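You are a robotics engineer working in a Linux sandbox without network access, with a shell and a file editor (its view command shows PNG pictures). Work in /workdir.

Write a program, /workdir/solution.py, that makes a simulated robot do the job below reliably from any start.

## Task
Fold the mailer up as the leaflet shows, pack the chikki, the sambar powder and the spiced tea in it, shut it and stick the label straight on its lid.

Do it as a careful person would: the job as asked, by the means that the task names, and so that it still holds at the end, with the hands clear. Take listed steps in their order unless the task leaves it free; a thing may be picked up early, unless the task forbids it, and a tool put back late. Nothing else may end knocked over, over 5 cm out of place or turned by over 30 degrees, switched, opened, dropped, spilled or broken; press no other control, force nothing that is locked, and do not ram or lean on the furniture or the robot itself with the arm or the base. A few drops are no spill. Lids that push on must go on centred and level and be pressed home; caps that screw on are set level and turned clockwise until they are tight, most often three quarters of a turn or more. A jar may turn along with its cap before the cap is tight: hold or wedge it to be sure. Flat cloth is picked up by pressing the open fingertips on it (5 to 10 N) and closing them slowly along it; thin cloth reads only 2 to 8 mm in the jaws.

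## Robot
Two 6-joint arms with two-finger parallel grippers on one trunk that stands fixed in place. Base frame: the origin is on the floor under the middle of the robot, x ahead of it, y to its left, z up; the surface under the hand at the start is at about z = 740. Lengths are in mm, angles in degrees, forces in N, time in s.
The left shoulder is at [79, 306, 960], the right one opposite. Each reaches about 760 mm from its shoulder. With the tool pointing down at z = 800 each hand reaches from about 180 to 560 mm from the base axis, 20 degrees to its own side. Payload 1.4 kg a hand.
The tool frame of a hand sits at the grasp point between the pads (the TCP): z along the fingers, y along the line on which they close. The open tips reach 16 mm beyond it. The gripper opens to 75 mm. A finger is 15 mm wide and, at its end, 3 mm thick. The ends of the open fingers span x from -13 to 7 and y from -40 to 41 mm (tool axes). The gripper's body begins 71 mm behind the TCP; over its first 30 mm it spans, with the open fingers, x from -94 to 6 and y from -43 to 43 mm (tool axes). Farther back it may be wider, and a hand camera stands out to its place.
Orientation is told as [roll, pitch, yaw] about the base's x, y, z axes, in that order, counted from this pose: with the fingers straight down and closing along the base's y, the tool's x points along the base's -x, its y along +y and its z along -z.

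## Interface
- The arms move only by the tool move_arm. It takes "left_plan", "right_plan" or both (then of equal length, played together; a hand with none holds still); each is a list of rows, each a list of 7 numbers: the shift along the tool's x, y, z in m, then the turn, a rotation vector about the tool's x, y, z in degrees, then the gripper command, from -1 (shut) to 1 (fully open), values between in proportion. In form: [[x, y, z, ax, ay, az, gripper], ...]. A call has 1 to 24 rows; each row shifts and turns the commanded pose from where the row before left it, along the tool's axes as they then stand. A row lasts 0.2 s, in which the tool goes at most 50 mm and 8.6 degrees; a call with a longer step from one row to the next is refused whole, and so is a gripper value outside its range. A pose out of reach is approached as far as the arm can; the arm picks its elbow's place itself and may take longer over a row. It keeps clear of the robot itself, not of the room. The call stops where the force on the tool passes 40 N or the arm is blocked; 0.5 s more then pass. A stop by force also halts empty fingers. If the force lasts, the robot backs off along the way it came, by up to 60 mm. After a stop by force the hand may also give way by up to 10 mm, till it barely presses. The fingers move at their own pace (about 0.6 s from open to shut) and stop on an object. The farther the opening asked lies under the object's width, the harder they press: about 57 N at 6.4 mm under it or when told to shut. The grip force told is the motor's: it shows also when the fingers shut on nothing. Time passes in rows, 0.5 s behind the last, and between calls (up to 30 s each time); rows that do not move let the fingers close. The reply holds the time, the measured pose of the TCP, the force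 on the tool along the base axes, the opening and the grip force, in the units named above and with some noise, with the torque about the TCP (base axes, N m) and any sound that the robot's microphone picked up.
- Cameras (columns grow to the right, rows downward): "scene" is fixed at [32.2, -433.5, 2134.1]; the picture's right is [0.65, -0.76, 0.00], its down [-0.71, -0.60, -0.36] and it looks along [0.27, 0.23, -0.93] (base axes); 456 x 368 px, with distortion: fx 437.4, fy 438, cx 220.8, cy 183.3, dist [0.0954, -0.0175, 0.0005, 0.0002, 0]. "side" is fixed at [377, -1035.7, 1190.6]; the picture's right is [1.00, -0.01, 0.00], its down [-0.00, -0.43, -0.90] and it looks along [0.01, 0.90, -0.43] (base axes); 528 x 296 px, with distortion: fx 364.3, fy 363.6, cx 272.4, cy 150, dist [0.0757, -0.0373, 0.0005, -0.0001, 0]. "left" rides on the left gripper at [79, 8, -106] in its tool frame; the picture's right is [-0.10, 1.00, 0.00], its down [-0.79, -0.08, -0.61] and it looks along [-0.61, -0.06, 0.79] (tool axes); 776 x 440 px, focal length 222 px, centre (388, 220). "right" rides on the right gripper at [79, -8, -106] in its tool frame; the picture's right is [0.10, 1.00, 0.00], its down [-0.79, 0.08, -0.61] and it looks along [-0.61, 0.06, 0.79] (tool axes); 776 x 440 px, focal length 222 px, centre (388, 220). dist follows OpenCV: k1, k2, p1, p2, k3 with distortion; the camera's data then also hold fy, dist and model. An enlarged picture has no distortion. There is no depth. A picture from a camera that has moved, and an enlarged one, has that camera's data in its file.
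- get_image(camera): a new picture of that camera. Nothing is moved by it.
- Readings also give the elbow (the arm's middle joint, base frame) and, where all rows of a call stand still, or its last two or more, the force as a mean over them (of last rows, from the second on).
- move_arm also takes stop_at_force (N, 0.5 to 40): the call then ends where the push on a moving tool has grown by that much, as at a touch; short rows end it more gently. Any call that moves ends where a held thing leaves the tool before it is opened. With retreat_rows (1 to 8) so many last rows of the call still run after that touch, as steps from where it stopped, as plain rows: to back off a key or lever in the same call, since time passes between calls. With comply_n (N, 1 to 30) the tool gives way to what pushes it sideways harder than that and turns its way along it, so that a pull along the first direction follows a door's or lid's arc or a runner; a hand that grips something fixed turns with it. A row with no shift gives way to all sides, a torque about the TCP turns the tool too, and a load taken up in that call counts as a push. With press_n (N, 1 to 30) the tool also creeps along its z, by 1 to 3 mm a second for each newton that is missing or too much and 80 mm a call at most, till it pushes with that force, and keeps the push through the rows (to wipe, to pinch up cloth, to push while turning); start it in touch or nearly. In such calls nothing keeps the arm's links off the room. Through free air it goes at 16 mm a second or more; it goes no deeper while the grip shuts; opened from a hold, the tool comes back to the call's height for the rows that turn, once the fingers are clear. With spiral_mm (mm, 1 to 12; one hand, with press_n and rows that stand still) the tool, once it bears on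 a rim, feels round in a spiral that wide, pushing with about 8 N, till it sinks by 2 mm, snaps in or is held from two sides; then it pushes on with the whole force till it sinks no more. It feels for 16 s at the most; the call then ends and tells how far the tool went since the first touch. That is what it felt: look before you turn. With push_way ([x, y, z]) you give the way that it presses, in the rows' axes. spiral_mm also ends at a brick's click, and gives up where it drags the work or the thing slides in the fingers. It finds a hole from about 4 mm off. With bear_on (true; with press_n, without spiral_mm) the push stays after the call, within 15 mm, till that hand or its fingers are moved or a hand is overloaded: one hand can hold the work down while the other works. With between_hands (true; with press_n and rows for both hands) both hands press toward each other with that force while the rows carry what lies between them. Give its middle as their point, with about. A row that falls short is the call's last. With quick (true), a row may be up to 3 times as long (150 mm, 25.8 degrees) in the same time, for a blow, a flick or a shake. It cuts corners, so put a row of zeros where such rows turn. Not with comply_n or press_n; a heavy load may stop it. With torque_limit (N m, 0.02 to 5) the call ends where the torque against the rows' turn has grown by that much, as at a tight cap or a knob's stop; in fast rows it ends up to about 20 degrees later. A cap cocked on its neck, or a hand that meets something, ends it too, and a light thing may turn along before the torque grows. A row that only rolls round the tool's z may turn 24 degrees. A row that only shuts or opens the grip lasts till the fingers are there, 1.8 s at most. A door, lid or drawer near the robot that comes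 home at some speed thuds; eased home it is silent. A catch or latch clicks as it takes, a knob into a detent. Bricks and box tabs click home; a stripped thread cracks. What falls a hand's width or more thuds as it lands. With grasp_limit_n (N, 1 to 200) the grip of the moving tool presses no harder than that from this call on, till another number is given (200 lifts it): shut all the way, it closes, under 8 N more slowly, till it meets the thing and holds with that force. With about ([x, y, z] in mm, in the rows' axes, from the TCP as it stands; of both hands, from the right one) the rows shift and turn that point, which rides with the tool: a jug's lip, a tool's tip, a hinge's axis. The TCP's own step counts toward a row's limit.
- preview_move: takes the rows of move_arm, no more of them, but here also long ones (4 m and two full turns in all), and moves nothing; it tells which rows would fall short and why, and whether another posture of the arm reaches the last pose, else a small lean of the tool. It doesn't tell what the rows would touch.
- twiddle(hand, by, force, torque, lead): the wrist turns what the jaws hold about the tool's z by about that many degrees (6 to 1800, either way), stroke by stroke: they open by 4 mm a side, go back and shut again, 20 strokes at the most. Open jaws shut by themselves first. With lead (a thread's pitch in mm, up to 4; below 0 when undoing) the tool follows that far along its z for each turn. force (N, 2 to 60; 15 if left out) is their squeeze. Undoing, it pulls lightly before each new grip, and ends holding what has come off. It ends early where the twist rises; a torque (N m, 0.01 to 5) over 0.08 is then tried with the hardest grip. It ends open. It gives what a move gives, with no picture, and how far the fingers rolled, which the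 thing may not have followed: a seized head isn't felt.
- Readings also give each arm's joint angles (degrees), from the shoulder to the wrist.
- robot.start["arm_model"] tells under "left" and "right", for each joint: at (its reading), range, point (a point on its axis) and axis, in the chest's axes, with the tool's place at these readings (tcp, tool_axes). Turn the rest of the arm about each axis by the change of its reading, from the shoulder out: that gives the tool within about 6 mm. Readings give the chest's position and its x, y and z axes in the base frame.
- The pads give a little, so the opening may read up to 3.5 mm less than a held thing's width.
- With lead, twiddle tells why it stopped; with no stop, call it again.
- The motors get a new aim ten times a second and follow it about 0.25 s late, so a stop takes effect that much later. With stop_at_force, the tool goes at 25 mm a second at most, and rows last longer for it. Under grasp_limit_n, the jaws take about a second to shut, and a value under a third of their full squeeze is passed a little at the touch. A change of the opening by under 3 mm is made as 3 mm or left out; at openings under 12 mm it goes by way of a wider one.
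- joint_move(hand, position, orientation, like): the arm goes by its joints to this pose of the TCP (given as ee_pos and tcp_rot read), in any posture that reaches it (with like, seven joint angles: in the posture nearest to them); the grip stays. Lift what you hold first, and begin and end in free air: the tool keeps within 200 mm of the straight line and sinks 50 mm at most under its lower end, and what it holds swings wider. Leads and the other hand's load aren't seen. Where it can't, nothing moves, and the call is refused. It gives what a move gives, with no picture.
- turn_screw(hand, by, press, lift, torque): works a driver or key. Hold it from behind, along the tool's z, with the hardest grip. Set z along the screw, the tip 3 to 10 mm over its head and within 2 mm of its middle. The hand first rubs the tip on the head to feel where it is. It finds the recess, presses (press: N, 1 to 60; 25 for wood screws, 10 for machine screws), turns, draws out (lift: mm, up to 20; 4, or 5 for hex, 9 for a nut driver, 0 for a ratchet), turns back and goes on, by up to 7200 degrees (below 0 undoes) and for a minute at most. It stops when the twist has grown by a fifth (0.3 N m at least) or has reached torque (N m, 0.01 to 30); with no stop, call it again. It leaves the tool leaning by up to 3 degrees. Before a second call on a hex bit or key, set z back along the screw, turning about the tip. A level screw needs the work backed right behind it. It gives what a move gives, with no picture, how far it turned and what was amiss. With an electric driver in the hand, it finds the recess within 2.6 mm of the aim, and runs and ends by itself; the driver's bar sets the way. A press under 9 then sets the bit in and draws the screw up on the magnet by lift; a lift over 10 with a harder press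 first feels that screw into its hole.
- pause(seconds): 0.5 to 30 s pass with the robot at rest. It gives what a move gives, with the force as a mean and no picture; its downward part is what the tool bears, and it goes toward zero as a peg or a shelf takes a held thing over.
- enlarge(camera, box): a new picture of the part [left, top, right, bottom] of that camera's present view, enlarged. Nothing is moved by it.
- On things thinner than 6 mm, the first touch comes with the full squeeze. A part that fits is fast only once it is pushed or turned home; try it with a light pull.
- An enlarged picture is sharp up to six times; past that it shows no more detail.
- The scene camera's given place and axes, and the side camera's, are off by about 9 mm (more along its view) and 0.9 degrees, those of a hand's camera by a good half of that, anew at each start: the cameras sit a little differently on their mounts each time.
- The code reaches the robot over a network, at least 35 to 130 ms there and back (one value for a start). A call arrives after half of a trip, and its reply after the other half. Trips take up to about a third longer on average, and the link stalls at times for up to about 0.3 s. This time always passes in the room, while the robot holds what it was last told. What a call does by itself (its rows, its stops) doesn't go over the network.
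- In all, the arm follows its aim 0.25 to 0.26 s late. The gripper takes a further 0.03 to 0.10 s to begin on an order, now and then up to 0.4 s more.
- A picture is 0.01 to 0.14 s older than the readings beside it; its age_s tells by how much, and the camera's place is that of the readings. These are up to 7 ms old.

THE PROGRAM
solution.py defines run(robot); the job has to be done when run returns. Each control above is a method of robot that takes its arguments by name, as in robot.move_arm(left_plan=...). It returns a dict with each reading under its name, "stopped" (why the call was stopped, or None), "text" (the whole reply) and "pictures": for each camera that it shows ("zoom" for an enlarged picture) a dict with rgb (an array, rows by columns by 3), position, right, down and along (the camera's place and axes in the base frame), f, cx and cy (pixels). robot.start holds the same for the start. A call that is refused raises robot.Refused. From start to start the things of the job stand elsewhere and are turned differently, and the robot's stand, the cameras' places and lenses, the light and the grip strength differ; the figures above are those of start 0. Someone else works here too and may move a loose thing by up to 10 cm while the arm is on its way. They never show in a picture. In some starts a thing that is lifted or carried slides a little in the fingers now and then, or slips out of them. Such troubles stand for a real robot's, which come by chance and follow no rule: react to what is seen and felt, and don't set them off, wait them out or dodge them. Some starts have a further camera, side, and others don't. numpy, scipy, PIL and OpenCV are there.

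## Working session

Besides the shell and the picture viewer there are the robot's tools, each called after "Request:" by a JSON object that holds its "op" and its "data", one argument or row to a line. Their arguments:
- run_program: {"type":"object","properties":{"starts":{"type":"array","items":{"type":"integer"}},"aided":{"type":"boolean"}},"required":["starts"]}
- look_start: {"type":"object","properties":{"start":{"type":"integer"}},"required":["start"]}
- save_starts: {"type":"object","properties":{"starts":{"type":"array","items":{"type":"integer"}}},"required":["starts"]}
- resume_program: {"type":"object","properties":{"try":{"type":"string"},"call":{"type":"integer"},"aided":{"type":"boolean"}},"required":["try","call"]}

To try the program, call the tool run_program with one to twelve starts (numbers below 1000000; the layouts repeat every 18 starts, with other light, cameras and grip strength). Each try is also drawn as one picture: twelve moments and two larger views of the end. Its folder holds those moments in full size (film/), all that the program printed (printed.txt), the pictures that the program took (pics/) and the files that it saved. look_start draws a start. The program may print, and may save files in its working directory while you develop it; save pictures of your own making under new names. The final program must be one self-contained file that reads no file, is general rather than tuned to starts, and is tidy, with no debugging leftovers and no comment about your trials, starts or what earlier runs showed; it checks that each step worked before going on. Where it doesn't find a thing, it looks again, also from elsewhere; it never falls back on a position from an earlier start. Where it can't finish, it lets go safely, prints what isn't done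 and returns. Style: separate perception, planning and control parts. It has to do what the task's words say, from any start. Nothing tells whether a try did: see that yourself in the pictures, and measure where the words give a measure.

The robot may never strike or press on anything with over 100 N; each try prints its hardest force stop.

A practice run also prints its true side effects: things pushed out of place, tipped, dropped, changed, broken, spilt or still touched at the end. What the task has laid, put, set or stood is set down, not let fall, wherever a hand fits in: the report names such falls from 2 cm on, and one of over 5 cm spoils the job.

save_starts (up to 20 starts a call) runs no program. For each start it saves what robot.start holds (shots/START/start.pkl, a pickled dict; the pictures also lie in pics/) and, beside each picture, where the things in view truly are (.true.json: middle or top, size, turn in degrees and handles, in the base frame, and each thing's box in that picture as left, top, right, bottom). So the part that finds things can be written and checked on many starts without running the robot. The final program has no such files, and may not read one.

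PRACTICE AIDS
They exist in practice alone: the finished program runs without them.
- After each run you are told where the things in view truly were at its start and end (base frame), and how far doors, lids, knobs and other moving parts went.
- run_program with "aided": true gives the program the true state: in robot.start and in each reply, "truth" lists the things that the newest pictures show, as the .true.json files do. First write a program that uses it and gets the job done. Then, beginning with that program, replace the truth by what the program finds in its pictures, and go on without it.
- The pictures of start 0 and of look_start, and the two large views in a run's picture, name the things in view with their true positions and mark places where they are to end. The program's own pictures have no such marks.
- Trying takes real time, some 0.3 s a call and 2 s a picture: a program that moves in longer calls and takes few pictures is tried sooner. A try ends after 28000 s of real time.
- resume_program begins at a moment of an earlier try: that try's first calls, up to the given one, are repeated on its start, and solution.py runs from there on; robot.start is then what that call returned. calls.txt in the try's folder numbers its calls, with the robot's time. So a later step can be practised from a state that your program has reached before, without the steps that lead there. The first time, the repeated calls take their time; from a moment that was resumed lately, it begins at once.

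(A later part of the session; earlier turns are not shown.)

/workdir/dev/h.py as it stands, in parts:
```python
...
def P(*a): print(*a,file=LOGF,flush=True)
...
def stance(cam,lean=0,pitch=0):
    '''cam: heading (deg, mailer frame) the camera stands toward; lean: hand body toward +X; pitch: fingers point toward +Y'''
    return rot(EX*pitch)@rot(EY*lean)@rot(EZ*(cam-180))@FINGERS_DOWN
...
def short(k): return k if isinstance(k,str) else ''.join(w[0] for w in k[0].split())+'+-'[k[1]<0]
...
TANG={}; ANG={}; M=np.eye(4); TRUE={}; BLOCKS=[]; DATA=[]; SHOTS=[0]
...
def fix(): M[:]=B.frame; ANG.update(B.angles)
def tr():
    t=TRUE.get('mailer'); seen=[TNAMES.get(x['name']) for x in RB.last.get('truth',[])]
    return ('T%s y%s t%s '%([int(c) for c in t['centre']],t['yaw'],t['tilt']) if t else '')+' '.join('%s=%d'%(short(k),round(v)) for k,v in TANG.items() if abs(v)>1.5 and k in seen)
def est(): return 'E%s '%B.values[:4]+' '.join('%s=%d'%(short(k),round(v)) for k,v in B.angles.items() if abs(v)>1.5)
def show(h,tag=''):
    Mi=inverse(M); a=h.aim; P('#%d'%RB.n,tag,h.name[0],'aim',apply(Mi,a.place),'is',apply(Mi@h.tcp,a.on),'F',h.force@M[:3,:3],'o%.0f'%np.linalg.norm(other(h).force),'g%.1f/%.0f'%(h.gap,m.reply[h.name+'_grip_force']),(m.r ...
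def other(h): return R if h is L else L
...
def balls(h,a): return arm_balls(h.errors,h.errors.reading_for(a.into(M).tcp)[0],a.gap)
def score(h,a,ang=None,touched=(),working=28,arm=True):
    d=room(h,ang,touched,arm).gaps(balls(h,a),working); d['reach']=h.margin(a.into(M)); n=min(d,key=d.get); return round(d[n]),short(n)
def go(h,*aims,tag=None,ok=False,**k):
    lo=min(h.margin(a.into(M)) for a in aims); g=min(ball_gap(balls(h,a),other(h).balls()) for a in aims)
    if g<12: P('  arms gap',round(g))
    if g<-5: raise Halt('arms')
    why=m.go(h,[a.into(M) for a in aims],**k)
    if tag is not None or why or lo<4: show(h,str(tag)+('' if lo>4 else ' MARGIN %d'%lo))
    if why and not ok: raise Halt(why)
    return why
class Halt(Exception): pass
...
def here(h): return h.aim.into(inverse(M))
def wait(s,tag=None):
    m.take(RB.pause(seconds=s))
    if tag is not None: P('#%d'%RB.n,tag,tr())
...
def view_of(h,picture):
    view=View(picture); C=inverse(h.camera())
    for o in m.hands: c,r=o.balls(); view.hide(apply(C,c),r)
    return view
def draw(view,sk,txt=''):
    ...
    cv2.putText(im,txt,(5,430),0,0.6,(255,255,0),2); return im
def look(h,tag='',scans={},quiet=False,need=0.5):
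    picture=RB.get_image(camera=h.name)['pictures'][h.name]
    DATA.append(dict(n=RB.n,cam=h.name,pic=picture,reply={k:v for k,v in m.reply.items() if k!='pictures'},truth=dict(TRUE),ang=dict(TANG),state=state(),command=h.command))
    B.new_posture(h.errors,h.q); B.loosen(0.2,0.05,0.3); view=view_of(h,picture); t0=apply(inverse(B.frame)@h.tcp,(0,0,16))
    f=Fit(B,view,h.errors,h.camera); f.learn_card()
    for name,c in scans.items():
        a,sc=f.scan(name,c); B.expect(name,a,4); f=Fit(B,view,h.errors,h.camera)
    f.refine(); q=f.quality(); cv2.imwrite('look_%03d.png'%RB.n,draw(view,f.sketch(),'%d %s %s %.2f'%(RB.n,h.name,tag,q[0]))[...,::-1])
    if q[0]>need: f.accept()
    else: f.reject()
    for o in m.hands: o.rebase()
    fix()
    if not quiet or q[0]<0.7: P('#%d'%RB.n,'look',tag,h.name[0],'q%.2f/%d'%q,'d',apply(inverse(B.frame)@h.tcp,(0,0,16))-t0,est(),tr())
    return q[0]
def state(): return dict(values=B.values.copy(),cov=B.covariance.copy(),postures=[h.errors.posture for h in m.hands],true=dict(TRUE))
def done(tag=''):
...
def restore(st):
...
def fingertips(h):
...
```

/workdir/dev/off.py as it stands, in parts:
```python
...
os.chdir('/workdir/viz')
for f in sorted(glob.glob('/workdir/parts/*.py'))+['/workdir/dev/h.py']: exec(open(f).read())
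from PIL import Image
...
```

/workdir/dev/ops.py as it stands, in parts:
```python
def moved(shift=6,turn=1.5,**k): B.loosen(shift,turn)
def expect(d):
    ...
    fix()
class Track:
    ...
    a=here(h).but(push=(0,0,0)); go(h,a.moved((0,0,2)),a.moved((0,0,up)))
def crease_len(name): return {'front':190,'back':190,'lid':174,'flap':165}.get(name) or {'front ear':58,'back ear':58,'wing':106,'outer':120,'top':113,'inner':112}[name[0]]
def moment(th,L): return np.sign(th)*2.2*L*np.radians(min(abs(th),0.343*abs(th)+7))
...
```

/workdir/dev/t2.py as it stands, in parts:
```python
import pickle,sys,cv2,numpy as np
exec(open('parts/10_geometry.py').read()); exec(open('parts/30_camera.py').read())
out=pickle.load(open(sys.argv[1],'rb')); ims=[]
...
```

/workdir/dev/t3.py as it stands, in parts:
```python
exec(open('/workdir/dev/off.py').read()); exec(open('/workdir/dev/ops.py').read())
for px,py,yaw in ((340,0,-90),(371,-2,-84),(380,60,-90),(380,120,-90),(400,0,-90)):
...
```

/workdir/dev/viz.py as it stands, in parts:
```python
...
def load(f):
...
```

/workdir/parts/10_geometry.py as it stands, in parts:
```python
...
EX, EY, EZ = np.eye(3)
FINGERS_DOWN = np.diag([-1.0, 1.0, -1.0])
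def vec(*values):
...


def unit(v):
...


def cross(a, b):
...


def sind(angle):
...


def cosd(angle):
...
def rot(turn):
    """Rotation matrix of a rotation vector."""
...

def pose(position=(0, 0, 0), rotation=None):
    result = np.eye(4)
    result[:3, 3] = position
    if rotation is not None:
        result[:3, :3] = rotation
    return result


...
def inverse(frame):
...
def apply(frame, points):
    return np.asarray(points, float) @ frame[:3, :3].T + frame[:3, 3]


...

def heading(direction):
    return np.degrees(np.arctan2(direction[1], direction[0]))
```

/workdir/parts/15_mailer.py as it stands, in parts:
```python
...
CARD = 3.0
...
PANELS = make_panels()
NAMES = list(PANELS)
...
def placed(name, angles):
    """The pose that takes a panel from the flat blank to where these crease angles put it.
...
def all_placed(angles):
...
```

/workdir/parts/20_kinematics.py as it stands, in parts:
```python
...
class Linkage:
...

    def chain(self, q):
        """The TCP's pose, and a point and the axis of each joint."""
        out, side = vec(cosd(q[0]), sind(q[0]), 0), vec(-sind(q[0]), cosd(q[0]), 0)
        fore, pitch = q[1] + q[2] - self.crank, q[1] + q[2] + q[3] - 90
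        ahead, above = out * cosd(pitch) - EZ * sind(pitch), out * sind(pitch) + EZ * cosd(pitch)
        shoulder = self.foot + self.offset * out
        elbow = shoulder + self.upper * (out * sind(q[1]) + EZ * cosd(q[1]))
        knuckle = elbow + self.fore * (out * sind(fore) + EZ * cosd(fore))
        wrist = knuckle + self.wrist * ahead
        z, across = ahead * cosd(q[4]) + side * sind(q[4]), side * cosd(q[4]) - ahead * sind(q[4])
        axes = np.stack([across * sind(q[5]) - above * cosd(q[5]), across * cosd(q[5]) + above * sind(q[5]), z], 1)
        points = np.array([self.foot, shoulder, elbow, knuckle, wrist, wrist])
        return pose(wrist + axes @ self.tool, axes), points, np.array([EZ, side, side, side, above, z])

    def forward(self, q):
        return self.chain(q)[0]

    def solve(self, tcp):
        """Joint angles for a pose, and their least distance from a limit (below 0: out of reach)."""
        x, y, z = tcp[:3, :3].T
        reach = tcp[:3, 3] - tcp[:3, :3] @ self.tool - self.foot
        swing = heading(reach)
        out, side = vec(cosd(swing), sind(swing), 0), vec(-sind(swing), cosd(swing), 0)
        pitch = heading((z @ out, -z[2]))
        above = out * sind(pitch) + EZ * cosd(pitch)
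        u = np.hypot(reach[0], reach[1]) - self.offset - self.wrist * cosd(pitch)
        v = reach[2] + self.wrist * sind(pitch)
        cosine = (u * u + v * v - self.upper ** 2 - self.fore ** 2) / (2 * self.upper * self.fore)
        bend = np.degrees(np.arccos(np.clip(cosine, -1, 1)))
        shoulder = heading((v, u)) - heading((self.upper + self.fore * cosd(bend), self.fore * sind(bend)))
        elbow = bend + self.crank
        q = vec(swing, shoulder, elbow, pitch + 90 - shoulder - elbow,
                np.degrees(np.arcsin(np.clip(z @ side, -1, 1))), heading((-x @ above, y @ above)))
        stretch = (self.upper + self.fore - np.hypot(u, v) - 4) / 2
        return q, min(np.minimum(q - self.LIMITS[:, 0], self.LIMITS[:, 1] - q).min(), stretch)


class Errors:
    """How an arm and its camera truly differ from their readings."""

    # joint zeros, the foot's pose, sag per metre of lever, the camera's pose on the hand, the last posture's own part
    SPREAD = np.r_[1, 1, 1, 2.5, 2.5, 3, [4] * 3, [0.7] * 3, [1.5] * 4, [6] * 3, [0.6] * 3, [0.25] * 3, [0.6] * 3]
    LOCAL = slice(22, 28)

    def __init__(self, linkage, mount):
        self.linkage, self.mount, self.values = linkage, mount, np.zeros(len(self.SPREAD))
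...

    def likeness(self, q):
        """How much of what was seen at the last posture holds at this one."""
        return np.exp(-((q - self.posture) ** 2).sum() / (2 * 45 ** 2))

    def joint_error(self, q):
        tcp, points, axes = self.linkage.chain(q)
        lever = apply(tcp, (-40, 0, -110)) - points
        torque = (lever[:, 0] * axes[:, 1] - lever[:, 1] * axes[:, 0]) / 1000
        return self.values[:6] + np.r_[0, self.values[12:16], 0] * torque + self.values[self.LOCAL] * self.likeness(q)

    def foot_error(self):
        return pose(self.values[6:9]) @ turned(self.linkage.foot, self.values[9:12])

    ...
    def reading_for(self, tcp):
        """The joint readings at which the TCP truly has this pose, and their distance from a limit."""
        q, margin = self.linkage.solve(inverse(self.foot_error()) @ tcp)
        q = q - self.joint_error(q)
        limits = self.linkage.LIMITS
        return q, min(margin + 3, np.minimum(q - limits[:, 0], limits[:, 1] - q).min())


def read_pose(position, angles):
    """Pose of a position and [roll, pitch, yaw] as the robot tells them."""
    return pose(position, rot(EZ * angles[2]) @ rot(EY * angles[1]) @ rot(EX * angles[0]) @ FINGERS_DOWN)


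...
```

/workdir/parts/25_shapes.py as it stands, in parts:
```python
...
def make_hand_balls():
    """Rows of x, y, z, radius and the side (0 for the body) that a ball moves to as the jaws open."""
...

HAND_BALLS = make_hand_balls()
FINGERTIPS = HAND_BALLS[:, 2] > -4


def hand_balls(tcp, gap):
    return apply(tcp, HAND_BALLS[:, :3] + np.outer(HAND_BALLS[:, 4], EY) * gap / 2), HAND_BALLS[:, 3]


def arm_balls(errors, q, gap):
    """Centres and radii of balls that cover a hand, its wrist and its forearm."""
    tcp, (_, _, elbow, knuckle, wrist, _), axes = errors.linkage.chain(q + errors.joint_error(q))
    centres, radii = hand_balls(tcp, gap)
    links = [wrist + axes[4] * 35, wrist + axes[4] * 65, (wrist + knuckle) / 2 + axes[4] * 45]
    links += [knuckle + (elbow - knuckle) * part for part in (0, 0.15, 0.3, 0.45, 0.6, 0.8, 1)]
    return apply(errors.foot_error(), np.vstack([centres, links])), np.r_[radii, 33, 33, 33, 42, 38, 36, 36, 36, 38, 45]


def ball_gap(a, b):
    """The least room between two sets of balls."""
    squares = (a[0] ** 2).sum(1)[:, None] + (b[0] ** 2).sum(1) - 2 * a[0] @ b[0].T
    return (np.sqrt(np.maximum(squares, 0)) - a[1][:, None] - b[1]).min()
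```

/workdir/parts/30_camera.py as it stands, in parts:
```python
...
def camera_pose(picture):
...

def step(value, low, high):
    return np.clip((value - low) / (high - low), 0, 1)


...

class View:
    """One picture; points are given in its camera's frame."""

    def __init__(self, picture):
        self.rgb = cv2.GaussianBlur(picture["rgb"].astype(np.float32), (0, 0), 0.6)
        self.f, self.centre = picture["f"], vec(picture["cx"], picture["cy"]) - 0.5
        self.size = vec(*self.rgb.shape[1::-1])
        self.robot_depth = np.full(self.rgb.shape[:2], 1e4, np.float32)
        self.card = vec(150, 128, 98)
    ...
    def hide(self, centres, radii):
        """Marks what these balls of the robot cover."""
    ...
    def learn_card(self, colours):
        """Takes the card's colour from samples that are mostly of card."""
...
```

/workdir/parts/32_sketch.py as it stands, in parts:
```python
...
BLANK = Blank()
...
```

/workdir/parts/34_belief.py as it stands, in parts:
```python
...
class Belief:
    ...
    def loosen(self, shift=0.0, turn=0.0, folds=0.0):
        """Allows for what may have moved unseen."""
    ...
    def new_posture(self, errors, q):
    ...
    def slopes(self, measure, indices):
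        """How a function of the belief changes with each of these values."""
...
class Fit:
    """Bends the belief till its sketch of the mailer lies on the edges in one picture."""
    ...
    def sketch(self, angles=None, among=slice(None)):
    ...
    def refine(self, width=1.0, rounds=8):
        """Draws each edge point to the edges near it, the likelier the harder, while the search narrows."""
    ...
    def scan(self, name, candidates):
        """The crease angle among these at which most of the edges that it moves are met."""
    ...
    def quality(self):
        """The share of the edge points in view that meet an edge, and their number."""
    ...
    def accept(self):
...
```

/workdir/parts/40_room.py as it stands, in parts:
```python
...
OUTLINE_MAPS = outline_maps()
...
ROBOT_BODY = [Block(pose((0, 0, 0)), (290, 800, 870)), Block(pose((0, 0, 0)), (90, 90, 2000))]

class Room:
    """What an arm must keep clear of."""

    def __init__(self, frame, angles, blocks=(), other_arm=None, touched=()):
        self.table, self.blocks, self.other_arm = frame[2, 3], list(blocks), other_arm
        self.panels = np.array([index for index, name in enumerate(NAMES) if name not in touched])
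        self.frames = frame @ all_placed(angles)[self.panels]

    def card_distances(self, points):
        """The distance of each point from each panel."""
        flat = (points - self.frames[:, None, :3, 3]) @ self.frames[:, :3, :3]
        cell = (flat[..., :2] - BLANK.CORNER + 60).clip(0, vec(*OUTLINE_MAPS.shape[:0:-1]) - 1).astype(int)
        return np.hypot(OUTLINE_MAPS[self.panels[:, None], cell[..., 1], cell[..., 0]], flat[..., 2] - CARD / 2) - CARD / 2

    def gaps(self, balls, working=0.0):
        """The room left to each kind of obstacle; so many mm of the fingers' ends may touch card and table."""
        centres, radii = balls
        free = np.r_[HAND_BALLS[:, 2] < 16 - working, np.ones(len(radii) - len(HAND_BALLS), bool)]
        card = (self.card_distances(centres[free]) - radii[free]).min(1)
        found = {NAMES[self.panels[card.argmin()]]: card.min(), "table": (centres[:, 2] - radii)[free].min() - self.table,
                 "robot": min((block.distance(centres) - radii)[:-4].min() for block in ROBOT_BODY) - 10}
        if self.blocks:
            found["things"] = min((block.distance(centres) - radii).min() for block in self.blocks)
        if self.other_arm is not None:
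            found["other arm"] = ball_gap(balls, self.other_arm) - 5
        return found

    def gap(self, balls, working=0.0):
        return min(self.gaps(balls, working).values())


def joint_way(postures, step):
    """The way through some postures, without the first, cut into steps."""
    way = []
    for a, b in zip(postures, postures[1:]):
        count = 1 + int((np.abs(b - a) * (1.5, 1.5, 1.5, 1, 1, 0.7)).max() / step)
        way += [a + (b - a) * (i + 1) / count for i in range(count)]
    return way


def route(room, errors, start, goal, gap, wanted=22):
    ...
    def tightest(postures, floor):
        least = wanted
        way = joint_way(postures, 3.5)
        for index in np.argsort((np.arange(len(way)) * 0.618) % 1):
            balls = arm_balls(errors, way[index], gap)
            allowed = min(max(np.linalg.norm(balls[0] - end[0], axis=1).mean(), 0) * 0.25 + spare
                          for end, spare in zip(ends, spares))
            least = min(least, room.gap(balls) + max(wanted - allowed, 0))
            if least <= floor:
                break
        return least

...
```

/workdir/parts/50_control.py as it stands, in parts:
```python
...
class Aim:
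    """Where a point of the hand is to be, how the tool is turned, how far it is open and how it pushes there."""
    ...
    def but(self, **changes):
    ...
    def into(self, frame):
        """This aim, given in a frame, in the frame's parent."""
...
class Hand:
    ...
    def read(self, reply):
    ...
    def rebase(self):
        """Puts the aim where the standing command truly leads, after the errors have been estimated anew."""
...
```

```bash
cd /workdir; ls -la --time-style=full-iso runs/042_start10 runs/042_start4 | cut -c30-; cat runs/042_start4/calls.txt | tail -3; cat runs/042_start10/calls.txt | tail -3; ls -d runs/* | head -30; cat runs/045*/calls.txt | sed -n '1,140p' | cut -c1-100 | awk 'NR%6==0'
```

```text
 4096 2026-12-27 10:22:23.759766294 +0000 .
 4096 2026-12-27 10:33:49.915735479 +0000 ..
 3396 1970-01-01 00:00:00.000000000 +0000 calls.txt
85888 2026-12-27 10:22:04.983767137 +0000 data.pkl
 4096 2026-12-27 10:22:23.707766296 +0000 film
84106 1970-01-01 00:00:00.000000000 +0000 film.png
 2235 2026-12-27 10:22:04.830868906 +0000 log.txt
23823 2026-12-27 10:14:35.163787338 +0000 look_002.png
54725 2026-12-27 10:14:36.903787260 +0000 look_003.png
01593 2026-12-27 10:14:42.403787013 +0000 look_006.png
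11004 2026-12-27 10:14:48.247786750 +0000 look_009.png
00110 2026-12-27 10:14:56.851786364 +0000 look_011.png
04020 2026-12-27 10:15:01.395786160 +0000 look_013.png
75051 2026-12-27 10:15:12.499785661 +0000 look_016.png
95600 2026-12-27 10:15:20.027785323 +0000 look_018.png
49902 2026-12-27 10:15:27.039785008 +0000 look_020.png
17790 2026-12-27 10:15:33.519784717 +0000 look_022.png
24947 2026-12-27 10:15:36.647784577 +0000 look_024.png
99762 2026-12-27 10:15:41.731784348 +0000 look_026.png
26237 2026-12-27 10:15:48.163784060 +0000 look_028.png
42305 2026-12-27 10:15:54.667783768 +0000 look_030.png
11327 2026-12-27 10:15:59.535783549 +0000 look_032.png
15480 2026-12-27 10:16:05.699783272 +0000 look_034.png
26630 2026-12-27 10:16:18.115782715 +0000 look_037.png
00026 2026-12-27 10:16:23.223782485 +0000 look_039.png
34326 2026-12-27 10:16:28.287782258 +0000 look_041.png
14864 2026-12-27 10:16:34.855781963 +0000 look_043.png
24727 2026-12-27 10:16:39.943781734 +0000 look_045.png
18276 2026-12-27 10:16:47.027781416 +0000 look_047.png
21985 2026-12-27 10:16:54.079781099 +0000 look_049.png
10764 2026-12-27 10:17:00.407780815 +0000 look_051.png
37122 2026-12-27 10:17:05.595780582 +0000 look_053.png
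14994 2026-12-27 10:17:17.507780047 +0000 look_056.png
11838 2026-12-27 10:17:30.203779477 +0000 look_059.png
19109 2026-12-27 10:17:41.775778957 +0000 look_062.png
28906 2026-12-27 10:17:46.187778759 +0000 look_064.png
03901 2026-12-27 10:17:53.275778441 +0000 look_066.png
45104 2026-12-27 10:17:58.911778188 +0000 look_068.png
91318 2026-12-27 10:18:05.171777907 +0000 look_070.png
11848 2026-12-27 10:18:14.487777488 +0000 look_073.png
06578 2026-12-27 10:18:22.763777117 +0000 look_075.png
02406 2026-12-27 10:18:29.371776820 +0000 look_077.png
94552 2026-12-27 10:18:36.083776519 +0000 look_079.png
10281 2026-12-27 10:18:41.667776268 +0000 look_081.png
25030 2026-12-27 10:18:48.851775945 +0000 look_083.png
40836 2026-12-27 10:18:55.931775627 +0000 look_085.png
23369 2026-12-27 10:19:08.131775079 +0000 look_089.png
37888 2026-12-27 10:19:13.471774839 +0000 look_092.png
22574 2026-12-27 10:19:17.063774678 +0000 look_094.png
00737 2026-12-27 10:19:22.419774438 +0000 look_096.png
35303 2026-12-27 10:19:30.171774090 +0000 look_099.png
37695 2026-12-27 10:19:34.047773915 +0000 look_101.png
18112 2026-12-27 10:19:37.291773770 +0000 look_103.png
98204 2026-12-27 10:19:40.891773608 +0000 look_105.png
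62179 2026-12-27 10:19:45.055773421 +0000 look_107.png
06583 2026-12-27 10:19:51.935773112 +0000 look_110.png
49094 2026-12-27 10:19:56.731772897 +0000 look_112.png
36324 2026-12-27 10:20:02.563772635 +0000 look_114.png
38525 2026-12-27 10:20:07.219772426 +0000 look_116.png
47063 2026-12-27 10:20:13.823772129 +0000 look_118.png
23452 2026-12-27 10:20:18.215771932 +0000 look_120.png
90231 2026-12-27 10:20:25.531771603 +0000 look_122.png
26127 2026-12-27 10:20:30.707771371 +0000 look_124.png
62733 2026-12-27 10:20:34.283771210 +0000 look_126.png
68059 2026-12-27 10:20:37.419771069 +0000 look_128.png
58250 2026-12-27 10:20:46.295770671 +0000 look_131.png
69681 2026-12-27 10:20:49.483770528 +0000 look_133.png
54824 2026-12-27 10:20:52.667770385 +0000 look_135.png
29219 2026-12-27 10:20:57.455770170 +0000 look_137.png
25421 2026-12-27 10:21:00.915770014 +0000 look_139.png
14873 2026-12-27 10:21:03.803769885 +0000 look_141.png
58208 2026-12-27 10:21:08.479769675 +0000 look_143.png
55769 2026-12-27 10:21:12.547769492 +0000 look_145.png
39820 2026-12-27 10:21:16.931769295 +0000 look_147.png
06372 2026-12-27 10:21:19.591769176 +0000 look_149.png
56330 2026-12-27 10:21:25.615768905 +0000 look_151.png
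26607 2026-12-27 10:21:29.027768752 +0000 look_153.png
86302 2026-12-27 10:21:33.511768550 +0000 look_155.png
28297 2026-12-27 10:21:38.819768312 +0000 look_157.png
45341 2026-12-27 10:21:43.007768124 +0000 look_159.png
40918 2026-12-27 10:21:51.247767754 +0000 look_161.png
31858 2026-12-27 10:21:56.847767502 +0000 look_163.png
29192 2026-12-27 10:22:01.443767296 +0000 look_165.png
 4096 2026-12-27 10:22:01.213395719 +0000 pics
    0 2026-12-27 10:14:30.848211564 +0000 printed.txt
53772 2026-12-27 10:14:30.302178535 +0000 solution.py
53212 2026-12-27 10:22:04.830868906 +0000 state_166.pkl



4096 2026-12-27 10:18:01.011778094 +0000 .
4096 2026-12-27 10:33:49.915735479 +0000 ..
1459 1970-01-01 00:00:00.000000000 +0000 calls.txt
4096 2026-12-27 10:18:00.983778095 +0000 film
6071 1970-01-01 00:00:00.000000000 +0000 film.png
1119 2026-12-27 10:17:33.459779331 +0000 log.txt
8254 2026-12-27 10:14:34.983787346 +0000 look_002.png
1035 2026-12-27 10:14:36.579787274 +0000 look_003.png
5056 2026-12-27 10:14:42.415787012 +0000 look_006.png
2001 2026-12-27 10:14:48.367786745 +0000 look_009.png
4217 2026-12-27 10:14:52.503786559 +0000 look_011.png
5267 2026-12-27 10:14:57.675786327 +0000 look_013.png
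0097 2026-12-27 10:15:03.367786071 +0000 look_015.png
5974 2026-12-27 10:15:08.183785855 +0000 look_017.png
7064 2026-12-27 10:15:11.435785709 +0000 look_019.png
6848 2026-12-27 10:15:14.679785563 +0000 look_021.png
1120 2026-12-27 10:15:19.539785345 +0000 look_023.png
4968 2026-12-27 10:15:25.935785058 +0000 look_025.png
3304 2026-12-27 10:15:31.443784811 +0000 look_027.png
0505 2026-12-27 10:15:36.059784603 +0000 look_029.png
3540 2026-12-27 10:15:40.563784401 +0000 look_031.png
2965 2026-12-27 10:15:47.075784108 +0000 look_033.png
1921 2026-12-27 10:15:52.111783882 +0000 look_035.png
2622 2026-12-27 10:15:58.047783616 +0000 look_037.png
9919 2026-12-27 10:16:04.235783338 +0000 look_039.png
5488 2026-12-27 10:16:10.211783069 +0000 look_041.png
9510 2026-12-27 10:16:15.219782845 +0000 look_043.png
0506 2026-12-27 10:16:21.187782577 +0000 look_045.png
6600 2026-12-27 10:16:25.523782382 +0000 look_047.png
9243 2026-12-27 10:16:29.111782221 +0000 look_049.png
3330 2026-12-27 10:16:36.619781884 +0000 look_051.png
5338 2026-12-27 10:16:43.179781589 +0000 look_053.png
9345 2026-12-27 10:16:48.767781338 +0000 look_055.png
4416 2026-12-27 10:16:54.799781067 +0000 look_057.png
1586 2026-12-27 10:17:00.483780812 +0000 look_059.png
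7288 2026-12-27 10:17:04.799780618 +0000 look_061.png
4020 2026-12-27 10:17:10.959780341 +0000 look_063.png
8008 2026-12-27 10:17:15.055780157 +0000 look_065.png
7912 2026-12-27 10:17:18.591779999 +0000 look_067.png
5859 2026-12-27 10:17:26.575779640 +0000 look_069.png
6459 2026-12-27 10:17:33.455779331 +0000 look_071.png
2846 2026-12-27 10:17:40.779779002 +0000 look_073.png
9611 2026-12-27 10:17:48.059778675 +0000 look_075.png
4096 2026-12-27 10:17:47.872501273 +0000 pics
1527 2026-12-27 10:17:49.047778631 +0000 printed.txt
3772 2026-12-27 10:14:30.444878152 +0000 solution.py
73 124.3 s get_image
74 129.6 s move_arm
75 129.6 s get_image
164 327.6 s move_arm
165 327.6 s get_image
166 330.5 s move_arm
runs/002_start9
runs/003_start13
runs/004_start4
runs/005_start10
runs/006_start10
runs/007_start10
runs/008_start10
runs/009_start10
runs/010_start10
runs/011_start10
runs/012_start10
runs/013_start10
runs/014_start10
runs/015_start10
runs/016_start10
runs/017_start10
runs/018_start10
runs/019_start10
runs/020_start10
runs/021_start10
runs/022_start10
runs/023_start10
runs/024_start10
runs/025_start10
runs/026_start10
runs/027_start10
runs/028_start10
runs/029_start10
runs/030_start10
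runs/031_start10
6 7.7 s get_image
12 18.4 s move_arm
18 29.8 s move_arm
24 42.1 s move_arm
30 52.7 s get_image
36 65.9 s move_arm
42 75.8 s move_arm
48 91.9 s joint_move
54 101.9 s move_arm
60 114.8 s get_image
66 124.4 s get_image
72 132.1 s move_arm
78 140.4 s move_arm
84 153.6 s move_arm
90 166.2 s move_arm
96 178.2 s joint_move
102 187.4 s get_image
108 194.7 s move_arm
114 204.8 s move_arm
120 216.0 s move_arm
126 221.1 s move_arm
132 229.7 s enlarge
138 241.2 s get_image
```

View /workdir/runs/045_start10/film.png

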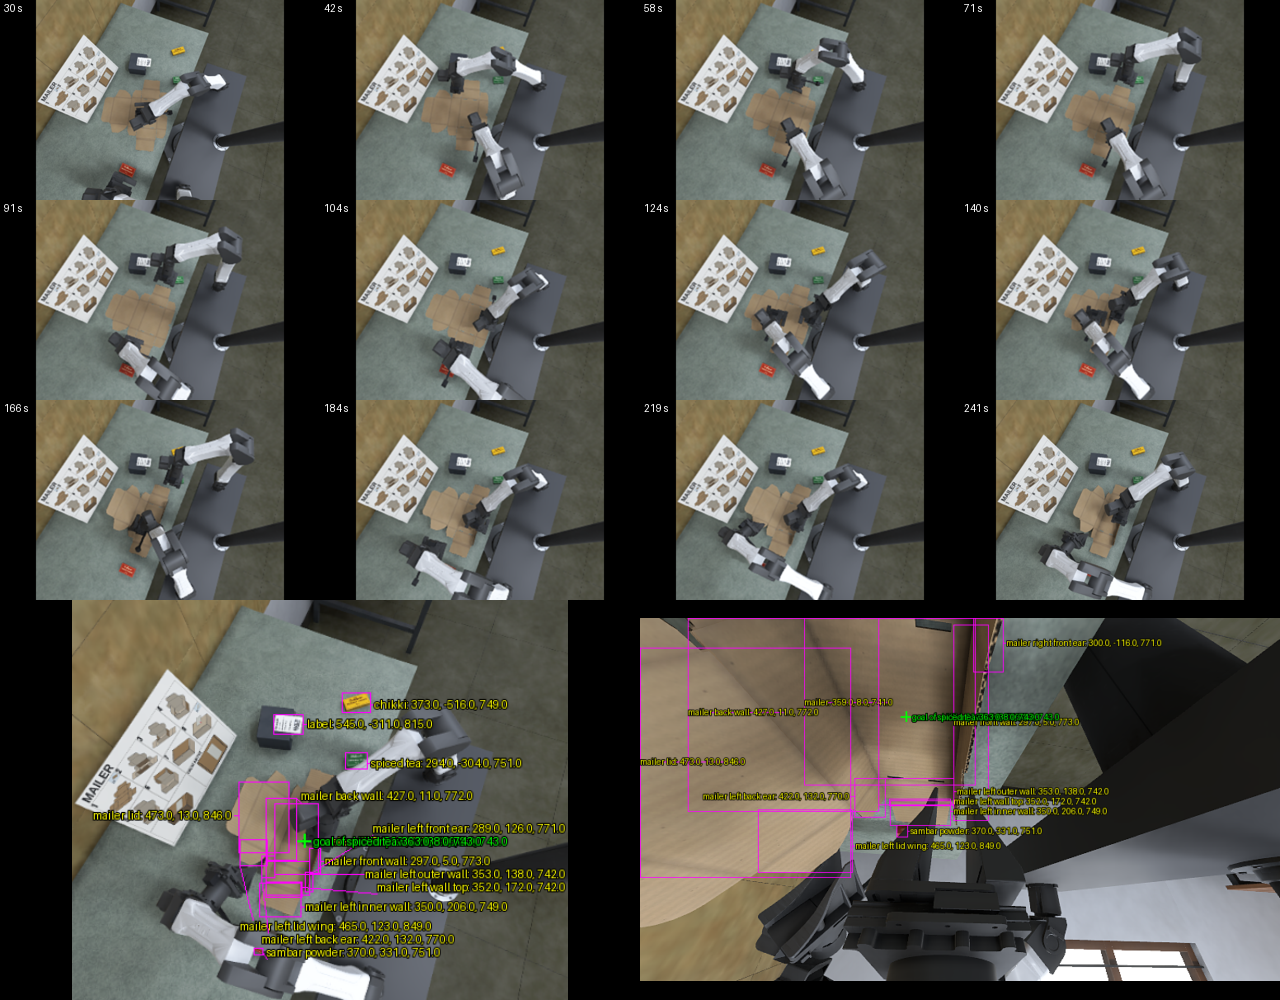

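```bash
cd /workdir; cp -r parts parts_v1; python3 - <<'EOF'
import re
p='parts/10_geometry.py'; s=open(p).read()
s=s.replace('''def pose(position=(0, 0, 0), rotation=None):
    result = np.eye(4)
    result[:3, 3] = position
    if rotation is not None:
        result[:3, :3] = rotation
    return result
''','''def pose(position=(0, 0, 0), rotation=np.eye(3)):
    result = np.zeros(rotation.shape[:-2] + (4, 4))
    result[..., :3, :3], result[..., :3, 3], result[..., 3, 3] = rotation, position, 1
    return result
''')
s=s.replace('''    return np.asarray(points, float) @ frame[:3, :3].T + frame[:3, 3]
''','''    return np.asarray(points, float) @ frame[:3, :3].T + frame[:3, 3]
''')
s=s.replace('''def heading(direction):
    return np.degrees(np.arctan2(direction[1], direction[0]))
''','''def heading(direction):
    return np.degrees(np.arctan2(direction[1], direction[0]))


def dot(a, b):
    return (a * b).sum(-1)


def units(vectors):
    return vectors / (np.linalg.norm(vectors, axis=-1, keepdims=True) + 1e-9)


def step(value, low, high):
    return np.clip((value - low) / (high - low), 0, 1)


def tool_axes(pointing, closing):
    """The tool's rotation with the fingers pointing one way and closing as nearly along another as can be."""
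    z = unit(np.array(pointing, float))
    y = unit(closing - z * (z @ closing))
    return np.stack([cross(y, z), y, z], 1)
''')
open(p,'w').write(s)
p='parts/30_camera.py'; s=open(p).read()
a=s.index('def step('); b=s.index('class View')
s=s[:a]+s[b:]; open(p,'w').write(s)

p='parts/20_kinematics.py'; s=open(p).read()
a=s.index('    def chain('); b=s.index('class Errors')
s=s[:a]+'''    def chain(self, q):
        """For one posture or many: the TCP's pose, and a point and the axis of each joint."""
        swing, shoulder_angle, elbow_angle, pitch, yaw, roll = q.T[..., None]
        out, side = EX * cosd(swing) + EY * sind(swing), EY * cosd(swing) - EX * sind(swing)
        fore, pitch = shoulder_angle + elbow_angle - self.crank, shoulder_angle + elbow_angle + pitch - 90
        ahead, above = out * cosd(pitch) - EZ * sind(pitch), out * sind(pitch) + EZ * cosd(pitch)
        shoulder = self.foot + self.offset * out
        elbow = shoulder + self.upper * (out * sind(shoulder_angle) + EZ * cosd(shoulder_angle))
        knuckle = elbow + self.fore * (out * sind(fore) + EZ * cosd(fore))
        wrist = knuckle + self.wrist * ahead
        z, across = ahead * cosd(yaw) + side * sind(yaw), side * cosd(yaw) - ahead * sind(yaw)
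        axes = np.stack([across * sind(roll) - above * cosd(roll), across * cosd(roll) + above * sind(roll), z], -1)
        points = np.stack([self.foot + 0 * out, shoulder, elbow, knuckle, wrist, wrist], -2)
        return pose(wrist + axes @ self.tool, axes), points, np.stack([EZ + 0 * out, side, side, side, above, z], -2)

    def forward(self, q):
        return self.chain(q)[0]

    def solve(self, tcp):
        """For one pose or many: the joint angles, and how far the arm is from being stretched out."""
        x, y, z, place = (tcp[..., :3, column] for column in range(4))
        reach = (place - tcp[..., :3, :3] @ self.tool - self.foot).T
        swing = heading(reach)
        out = np.multiply.outer(cosd(swing), EX) + np.multiply.outer(sind(swing), EY)
        pitch = heading((dot(z, out), -z[..., 2]))
        above = (out.T * sind(pitch)).T + np.multiply.outer(cosd(pitch), EZ)
        u = np.hypot(reach[0], reach[1]) - self.offset - self.wrist * cosd(pitch)
        v = reach[2] + self.wrist * sind(pitch)
        cosine = (u * u + v * v - self.upper ** 2 - self.fore ** 2) / (2 * self.upper * self.fore)
        bend = np.degrees(np.arccos(np.clip(cosine, -1, 1)))
        shoulder = heading((v, u)) - heading((self.upper + self.fore * cosd(bend), self.fore * sind(bend)))
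        elbow = bend + self.crank
        yaw = np.degrees(np.arcsin(np.clip(z[..., 1] * cosd(swing) - z[..., 0] * sind(swing), -1, 1)))
        roll = heading((-dot(x, above), dot(y, above)))
        q = np.stack([swing, shoulder, elbow, pitch + 90 - shoulder - elbow, yaw, roll], -1)
        return q, self.upper + self.fore - np.hypot(u, v)


'''+s[b:]
a=s.index('    def likeness('); b=s.index('    def foot_error(')
s=s[:a]+'''    def likeness(self, q):
        """How much of what was seen at the last posture holds at this one."""
        return np.exp(-((q - self.posture) ** 2).sum(-1) / (2 * 45 ** 2))

    def joint_error(self, q):
        tcp, points, axes = self.linkage.chain(q)
        lever = (tcp[..., :3, :] @ vec(-40, 0, -110, 1))[..., None, :] - points
        torque = (lever[..., 0] * axes[..., 1] - lever[..., 1] * axes[..., 0]) / 1000
        local = np.multiply.outer(self.likeness(q), self.values[self.LOCAL])
        return self.values[:6] + np.r_[0, self.values[12:16], 0] * torque + local

'''+s[b:]
a=s.index('        q, margin = self.linkage.solve(inverse(self.foot'); b=s.index('def read_pose')
s=s[:a]+'''        q, slack = self.linkage.solve(inverse(self.foot_error()) @ tcp)
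        q = q - self.joint_error(q)
        limits = self.linkage.LIMITS
        return q, np.minimum(slack / 2 + 1, np.minimum(q - limits[:, 0], limits[:, 1] - q).min(-1))


'''+s[b:]
open(p,'w').write(s)

p='parts/25_shapes.py'; s=open(p).read()
a=s.index('HAND_BALLS = make')
s=s[:a]+'''HAND_BALLS = make_hand_balls()
RADII = np.r_[HAND_BALLS[:, 3], 33, 33, 33, 42, 38, 36, 36, 36, 38, 45]


def hand_balls(gap):
    return HAND_BALLS[:, :3] + np.outer(HAND_BALLS[:, 4], EY) * gap / 2


def arm_balls(errors, q, gap):
    """For one posture or many: the centres of balls (of RADII) that cover a hand, its wrist and its forearm."""
    tcp, points, axes = errors.linkage.chain(q + errors.joint_error(q))
    elbow, knuckle, wrist, above = points[..., 2, :], points[..., 3, :], points[..., 4, :], axes[..., 4, :]
    links = [wrist + above * 35, wrist + above * 65, (wrist + knuckle) / 2 + above * 45]
    links += [knuckle + (elbow - knuckle) * part for part in (0, 0.15, 0.3, 0.45, 0.6, 0.8, 1)]
    hand = hand_balls(gap) @ np.swapaxes(tcp[..., :3, :3], -1, -2) + tcp[..., None, :3, 3]
    return apply(errors.foot_error(), np.concatenate([hand, np.stack(links, -2)], -2))


def arm_distance(points, balls):
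    """How far points lie from an arm."""
    squares = dot(points, points)[..., None] + dot(balls, balls) - 2 * points @ balls.T
    return (np.sqrt(np.maximum(squares, 0)) - RADII).min(-1)


def arm_gap(a, b):
    return (arm_distance(a, b) - RADII).min()
'''
open(p,'w').write(s)

p='parts/40_room.py'; s=open(p).read()
a=s.index('class Room'); b=s.index('def joint_way')
s=s[:a]+'''class Room:
    """What an arm must keep clear of."""

    def __init__(self, frame, angles, blocks=(), other_arm=None, touched=()):
        self.table, self.blocks, self.other_arm = frame[2, 3], list(blocks), other_arm
        self.frames, self.touched = frame @ all_placed(angles), touched

    def distances(self, points):
        """For each obstacle, how far the points lie from it."""
        found = {"table": points[..., 2] - self.table}
        for name, frame, outside in zip(NAMES, self.frames, OUTLINE_MAPS):
            flat = apply(inverse(frame), points)
            cell = (flat[..., :2] - BLANK.CORNER + 60).clip(0, vec(*outside.shape[::-1]) - 1).astype(int)
            found[name] = np.hypot(outside[cell[..., 1], cell[..., 0]], flat[..., 2] - CARD / 2) - CARD / 2
        found["robot"] = np.minimum(*(block.distance(points) for block in ROBOT_BODY)) - 10
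        found["robot"][..., -4:] = 1000
        for index, block in enumerate(self.blocks):
            found["thing", index] = block.distance(points)
        if self.other_arm is not None:
            found["other arm"] = arm_distance(points, self.other_arm) - 5
        return found

    def gap(self, balls):
        return min((distance - RADII).min() for name, distance in self.distances(balls).items()
                   if name not in self.touched)

    def eases(self, balls, gap, working):
        """For each obstacle, the room left as a share of what is wanted, which grows away from the fingertips.

        So many mm of the fingers' ends may meet what is to be touched.
        """
        back = np.r_[16 - HAND_BALLS[:, 2], np.full(len(RADII) - len(HAND_BALLS), 200)]
        wanted = 6 + np.minimum(0.2 * back, 16)
        return {name: ((distance - RADII + 3) / wanted)[..., back > (working if name in self.touched else 0)].min(-1)
                for name, distance in self.distances(balls).items()}


def make_stances(tilts):
    """Rotations of the tool, spread evenly over these tilts from straight down."""
    return np.array([rot(vec(cosd(way), sind(way), 0) * tilt) @ rot(EZ * roll) @ FINGERS_DOWN for tilt in tilts
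                     for way in np.linspace(0, 360, 1 + int(27 * sind(tilt)), endpoint=False)
                     for roll in range(0, 360, 15)])


STANCES = make_stances((0, 12, 24, 36, 48, 60))


def choose_stances(errors, steps):
    """For steps of (aim, rotations, room, working): the aims turned so that the arm has most room and turns least.

    Also gives the least ease on the way: 1 is ample, and under 0.25 something may be brushed.
    """
    layers, total, last = [], None, None
    for aim, rotations, room, working in steps:
        q, margin = errors.reading_for(pose(aim.place - rotations @ aim.on, rotations))
        index = np.argsort(-margin)[:max((margin > 3).sum(), 1)]
        q, ease = q[index], margin[index] / 14
        for found in room.eases(arm_balls(errors, q, aim.gap), aim.gap, working).values():
            ease = np.minimum(ease, found)
        cost = 30 * np.maximum(1 - ease, 0) ** 2 + 0.5 * (1 + rotations[index, 2, 2]) + 0.3 * (q[:, 5] / 100) ** 2
        kept = np.argsort(cost)[:400]
        index, q, ease, cost, before = index[kept], q[kept], ease[kept], cost[kept], None
        if total is not None:
            turns = (((q[:, None] - last) / 30) ** 2).sum(-1)
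            ways = total + turns + turns ** 2
            before, cost = ways.argmin(1), cost + ways.min(1)
        total, last = cost, q
        layers.append((aim, rotations[index], ease, before))
    aims, least, best = [], np.inf, total.argmin()
    for aim, rotations, ease, before in layers[::-1]:
        aims.insert(0, aim.but(rotation=rotations[best]))
        least, best = min(least, ease[best]), before is not None and before[best]
    return aims, least


'''+s[b:]
s=s.replace("np.linalg.norm(balls[0] - end[0], axis=1)","np.linalg.norm(balls - end, axis=1)")
open(p,'w').write(s)
p='dev/h.py'; s=open(p).read()
s=s.replace("ball_gap(","arm_gap(").replace("c,r=o.balls(); view.hide(apply(C,c),r)","view.hide(apply(C,o.balls()),RADII)")
a=s.index('def score('); b=s.index('def go(')
s=s[:a]+'''def score(h,a,ang=None,touched=(),working=28,arm=True):
    d=room(h,ang,touched,arm).eases(balls(h,a),a.gap,working); d['reach']=h.margin(a.into(M))/14; n=min(d,key=d.get); return '%.2f%s'%(d[n],short(n))
def plan(h,steps,arm=True,tag=''):
    """steps: (aim, rotations, angle changes, touched, working) in the mailer frame"""
    aims,least=choose_stances(h.errors,[(a.into(M),M[:3,:3]@r,room(h,{**ANG,**an},t,arm),w) for a,r,an,t,w in steps])
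    aims=[a.into(inverse(M)) for a in aims]
    P('plan',tag,h.name[0],'%.2f'%least,*['%s(%s)'%(score(h,a,{**ANG,**st[2]},st[3],st[4],arm),desc(a.rotation)) for a,st in zip(aims,steps)])
    return aims
def desc(r): return 't%d>%d c%d'%(round(np.degrees(np.arccos(np.clip(-r[2,2],-1,1)))),round(heading(-r[:,2])),round(heading(r[:,0])))
'''+s[b:]
a=s.index('def look('); b=s.index('def state(')
s=s[:a]+'''def fit_best(h,view):
    base=B.values.copy(),B.covariance.copy(); best=None; rng=np.random.default_rng(0); local=B.part[h.errors][h.errors.LOCAL]
    for attempt in range(8):
        B.values[:],B.covariance=base[0],base[1].copy()
        if attempt: B.loosen(5,1.5,[1]+[6]*16); B.covariance[local,local]+=np.r_[[0.5]*3,[2]*3]**2
        f=Fit(B,view,h.errors,h.camera); f.learn_card()
        if attempt>1: B.values[:]+=0.6*f.across@np.linalg.solve(np.linalg.cholesky(f.slopes@f.across+1e-6*np.eye(len(f.slopes))).T,rng.normal(size=len(f.slopes)))
        f.refine(1 if attempt<2 else 0.6,14 if attempt else 8); q,n=f.quality(); q-=0.04*(attempt>0)
        if best is None or q>best[0]: best=q,n,attempt,f,B.values.copy(),B.covariance.copy()
        if best[0]>(0.75 if attempt==0 else 0.62) or n<30: break
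    q,n,attempt,f,B.values[:],B.covariance=best
    return f,(q,n,attempt),base
def look(h,tag='',scans={},quiet=False,need=0.45):
    picture=RB.get_image(camera=h.name)['pictures'][h.name]
    h.q=h.linkage.solve(camera_pose(picture)@inverse(h.errors.mount))[0]
    DATA.append(dict(n=RB.n,cam=h.name,pic=picture,reply={k:v for k,v in m.reply.items() if k!='pictures'},truth=dict(TRUE),ang=dict(TANG),state=state(),command=h.command))
    B.new_posture(h.errors,h.q); B.loosen(0.3,0.1,[0.2]+[1.2]*16); view=view_of(h,picture); t0=apply(inverse(B.frame)@h.tcp,(0,0,16))
    for name,c in scans.items():
        f=Fit(B,view,h.errors,h.camera); f.learn_card(); a,sc=f.scan(name,c); B.expect(name,a,4)
    f,q,base=fit_best(h,view); cv2.imwrite('look_%03d.png'%RB.n,draw(view,f.sketch(),'%d %s %s %.2f'%(RB.n,h.name,tag,q[0]))[...,::-1])
    if q[0]>need: f.accept()
    else: B.values[:],B.covariance=base
    for o in m.hands: o.rebase()
    fix()
    if not quiet or q[0]<0.7: P('#%d'%RB.n,'look',tag,h.name[0],'q%.2f/%d/%d'%q,'d',apply(inverse(B.frame)@h.tcp,(0,0,16))-t0,est(),tr())
    return q[0]
'''+s[b:]
open(p,'w').write(s)
EOF
cat dev/off.py dev/p3.py dev/viz.py
```

```text
import glob,os,sys,time,json
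os.chdir('/workdir/viz')
for f in sorted(glob.glob('/workdir/parts/*.py'))+['/workdir/dev/h.py']: exec(open(f).read())
from PIL import Image
START=pickle.load(open('/workdir/shots/10/start.pkl','rb')); setup(START)
def at(x,y,yaw): B.values[[0,1,3]]=x,y,yaw; fix()
def mg(h,a): return round(h.margin(a.into(M)))
def qq(h,a): return h.errors.reading_for(a.into(M).tcp)[0].round()
def loadpic(f):
    p=json.load(open(f[:-4]+'.json')); p['rgb']=np.array(Image.open(f).convert('RGB')); return p
def sheet(ims,cols=2,w=900):
    ims=[cv2.resize(i,(w,w*440//776),interpolation=cv2.INTER_AREA) for i in ims]; ims+=[ims[0]*0]*(-len(ims)%cols)
    Image.fromarray(np.vstack([np.hstack(ims[i:i+cols]) for i in range(0,len(ims),cols)])).save('/workdir/viz/m.png')
exec(open('/workdir/dev/off.py').read())
D=pickle.load(open('/workdir/runs/045_start10/data.pkl','rb'))
base=D[0]['state']; ims=[]
for d in D:
    restore(base); m.take(d['reply']); h=L if d['cam']=='left' else R; t=d['truth']['mailer']
    B.assume([0,1,3],[t['centre'][0]+3.5,t['centre'][1]-4.5,t['yaw']],[1,1,0.6]); B.new_posture(h.errors,h.q)
    for k in NAMES: B.expect(k,d['ang'].get(k,0) if k!='base' else t['tilt'],1.0 if k!='lid' else 3)
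    loc=B.part[h.errors][22:28]; B.covariance[loc,loc]+=np.r_[[0.5]*3,[2.0]*3]**2
    view=view_of(h,d['pic']); t0=apply(inverse(B.frame)@h.tcp,(0,0,16)); f=Fit(B,view,h.errors,h.camera); f.learn_card(); f.refine(1,14); q=f.quality()
    print(d['n'],h.name,'%.2f %d'%q,'d',apply(inverse(B.frame)@h.tcp,(0,0,16))-t0,'loc',B.values[loc],'q',h.q,est()); ims.append(draw(view,f.sketch()))
sheet(ims[1:],3,640)
import json,glob,sys,numpy as np,cv2
from PIL import Image, ImageDraw
def load(f):
    p=json.load(open(f[:-4]+'.json')); p={k:(np.array(v) if isinstance(v,list) else v) for k,v in p.items()}
    p['rgb']=np.array(Image.open(f).convert('RGB')); return p
def proj(p,P):
    d=np.asarray(P,float)-p['position']; z=d@p['along']; x=d@p['right']/z; y=d@p['down']/z
    if 'dist' in p:
        k1,k2,p1,p2,k3=p['dist']; r=x*x+y*y; g=1+k1*r+k2*r*r+k3*r**3
        x,y=x*g+2*p1*x*y+p2*(r+2*x*x),y*g+p1*(r+2*y*y)+2*p2*x*y
    return np.stack([p['f']*x+p['cx'],p.get('fy',p['f'])*y+p['cy']],-1)
def montage(fs,out,cols=3,w=456,label=True):
    ims=[Image.open(f).convert('RGB') for f in fs]
    ims=[i.resize((w,int(i.size[1]*w/i.size[0])),Image.LANCZOS) for i in ims]
    rows=[ims[i:i+cols] for i in range(0,len(ims),cols)]
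    H=sum(max(i.size[1] for i in r) for r in rows)
    m=Image.new('RGB',(w*min(cols,len(ims)),H)); y=0;k=0
    for r in rows:
        for j,i in enumerate(r):
            if label: ImageDraw.Draw(i).text((3,3),fs[k].split('/')[-1][:-4],fill=(255,255,0))
            m.paste(i,(j*w,y)); k+=1
        y+=max(i.size[1] for i in r)
    m.save(out)
if __name__=='__main__':
    montage(sys.argv[4:],sys.argv[1],int(sys.argv[2]),int(sys.argv[3]))
```

```bash
cd /workdir; cat >> dev/ops.py <<'EOF'
def touching(a,n):
    """the same aim, with the closed fingertips' foremost point along n at the place"""
    d=n@a.rotation; b=hand_balls(a.gap)[:8]; w=np.exp(b@d/1.5); c=w@b/w.sum()
    return a.but(on=c+d*((b@d).max()+1.8-c@d))
def poke(name,spot,ang,force=0,off=0,side=1):
    """fingertips on a panel's outer (side 1) or inner face, pushing along its normal"""
    Fr=placed(name,{**ANG,**ang}); n=Fr[:3,2]*side
    return Aim(apply(Fr,(*spot,1.5-1.5*side))-n*off,FINGERS_DOWN,0,(0,0,14),n*force),n
def plan_pokes(h,pokes,tag='',rots=STANCES):
    """pokes: (name, spot, angles, force, off)"""
    made=[poke(*p) for p in pokes]
    aims=plan(h,[(a.moved(-n*4),rots,p[2],[p[0]],12) for (a,n),p in zip(made,pokes)],tag=tag)
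    return [touching(a.but(rotation=b.rotation),n) for (a,n),b in zip(made,aims)]
def ear_way(h,name,top):
    p=PANELS[name]; spot=(p.crease[0]+37*p.out[0],np.sign(p.crease[1])*84); th=ANG[name]
    ts=np.linspace(th,top,8)
    return plan_pokes(h,[(name,spot,{name:th},0,12)]+[(name,spot,{name:t},moment(t-th,58)/37) for t in ts],short(name)),ts
def ear(h,name,top=138):
    way,ts=ear_way(h,name,top); up=lambda a,d:a.moved(-a.rotation[:,2]*d)
    swing(h,up(way[0],45),keep=True); look(h,'ear',quiet=True); way,ts=ear_way(h,name,top); T=Track(h)
    T(up(way[0],45),way[0],tag='at',step=20)
    for i in (3,5,7,8): T(*way[i-1-(i==3):i+1],tag=round(ts[i-1]),gain=0.6,step=10)
    T(*[way[-1]]*8,tag='hold',gain=0.6); expect({name:(top,8)}); look(h,'over'); wait(3); show(h)
    back=[a.but(push=a.push*k).moved(T.off*k) for a,k in zip(way[-2:3:-1],(0.6,0.2,0,0))]
    go(h,*back,step=15); go(h,up(back[-1],50)); expect({name:(0.657*(top-10.6),8)}); moved(2,1); look(h,'ear done')
EOF
cat > dev/t4.py <<'EOF'
exec(open('/workdir/dev/off.py').read()); exec(open('/workdir/dev/ops.py').read())
LOGF=sys.stdout
n,st,_=pickle.load(open('/workdir/runs/045_start10/state_138.pkl','rb')); restore(st)
def put(h,a): h.q=h.aim_q=h.errors.reading_for(a.into(M).tcp)[0]; h.gap=a.gap; h.aim=a.into(M)
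for h in (R,L):
    s=-h.sign; o=other(h); put(o,Aim((-s*30,0,3),stance(90+90*s,-s*40),40,(7,0,16))); print(score(o,here(o),touched=['base','table'],arm=False))
    for nm in ('front ear','back ear'):
        t=time.time(); ear_way(h,(nm,s),138); print(time.time()-t); ANG[nm,s]=84
EOF
python3 dev/t4.py
```

```text
0.87front
plan fe+ r 0.26 0.86fe+(t36>-22 c-175) 0.26fe+(t36>-45 c-174) 0.59fe+(t36>-45 c-160) 0.77fe+(t36>-45 c-147) 1.10fe+(t48>-39 c-133) 0.97fe+(t48>-39 c-123) 0.97fe+(t48>-21 c-107) 0.98fe+(t48>-4 c-102) 0.82fe+(t48>-4 c-112)
4.838467836380005
plan be+ r 0.10 0.65be+(t24>41 c-167) 0.10be+(t36>45 c-171) 0.34be+(t36>45 c-171) 0.50be+(t36>45 c174) 0.64be+(t36>22 c175) 0.89be+(t36>0 c-162) 0.92be+(t36>0 c-162) 1.00be+(t36>-22 c-144) 1.02be+(t36>-22 c-159)
4.0439231395721436
0.68fe+
plan fe- l 0.43 1.30fe-(t24>-90 c-180) 0.73fe-(t36>-90 c-180) 0.75fe-(t36>-112 c164) 0.72fe-(t36>-135 c147) 0.43fe-(t48>-159 c154) 0.58table(t60>180 c-131) 1.02i-(t60>180 c-117) 1.00w-(t60>180 c-117) 0.87fe-(t60>180 c-117)
4.450862169265747
plan be- l 0.30 1.04table(t60>165 c-105) 0.30be-(t48>150 c-99) 0.60table(t48>150 c-86) 0.64be-(t48>167 c-83) 0.70w-(t48>167 c-71) 0.96w-(t48>-176 c-68) 0.76w-(t36>-158 c-49) 0.93w-(t36>-135 c-45) 0.89fe-(t36>-135 c-33)
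4.140657424926758
```

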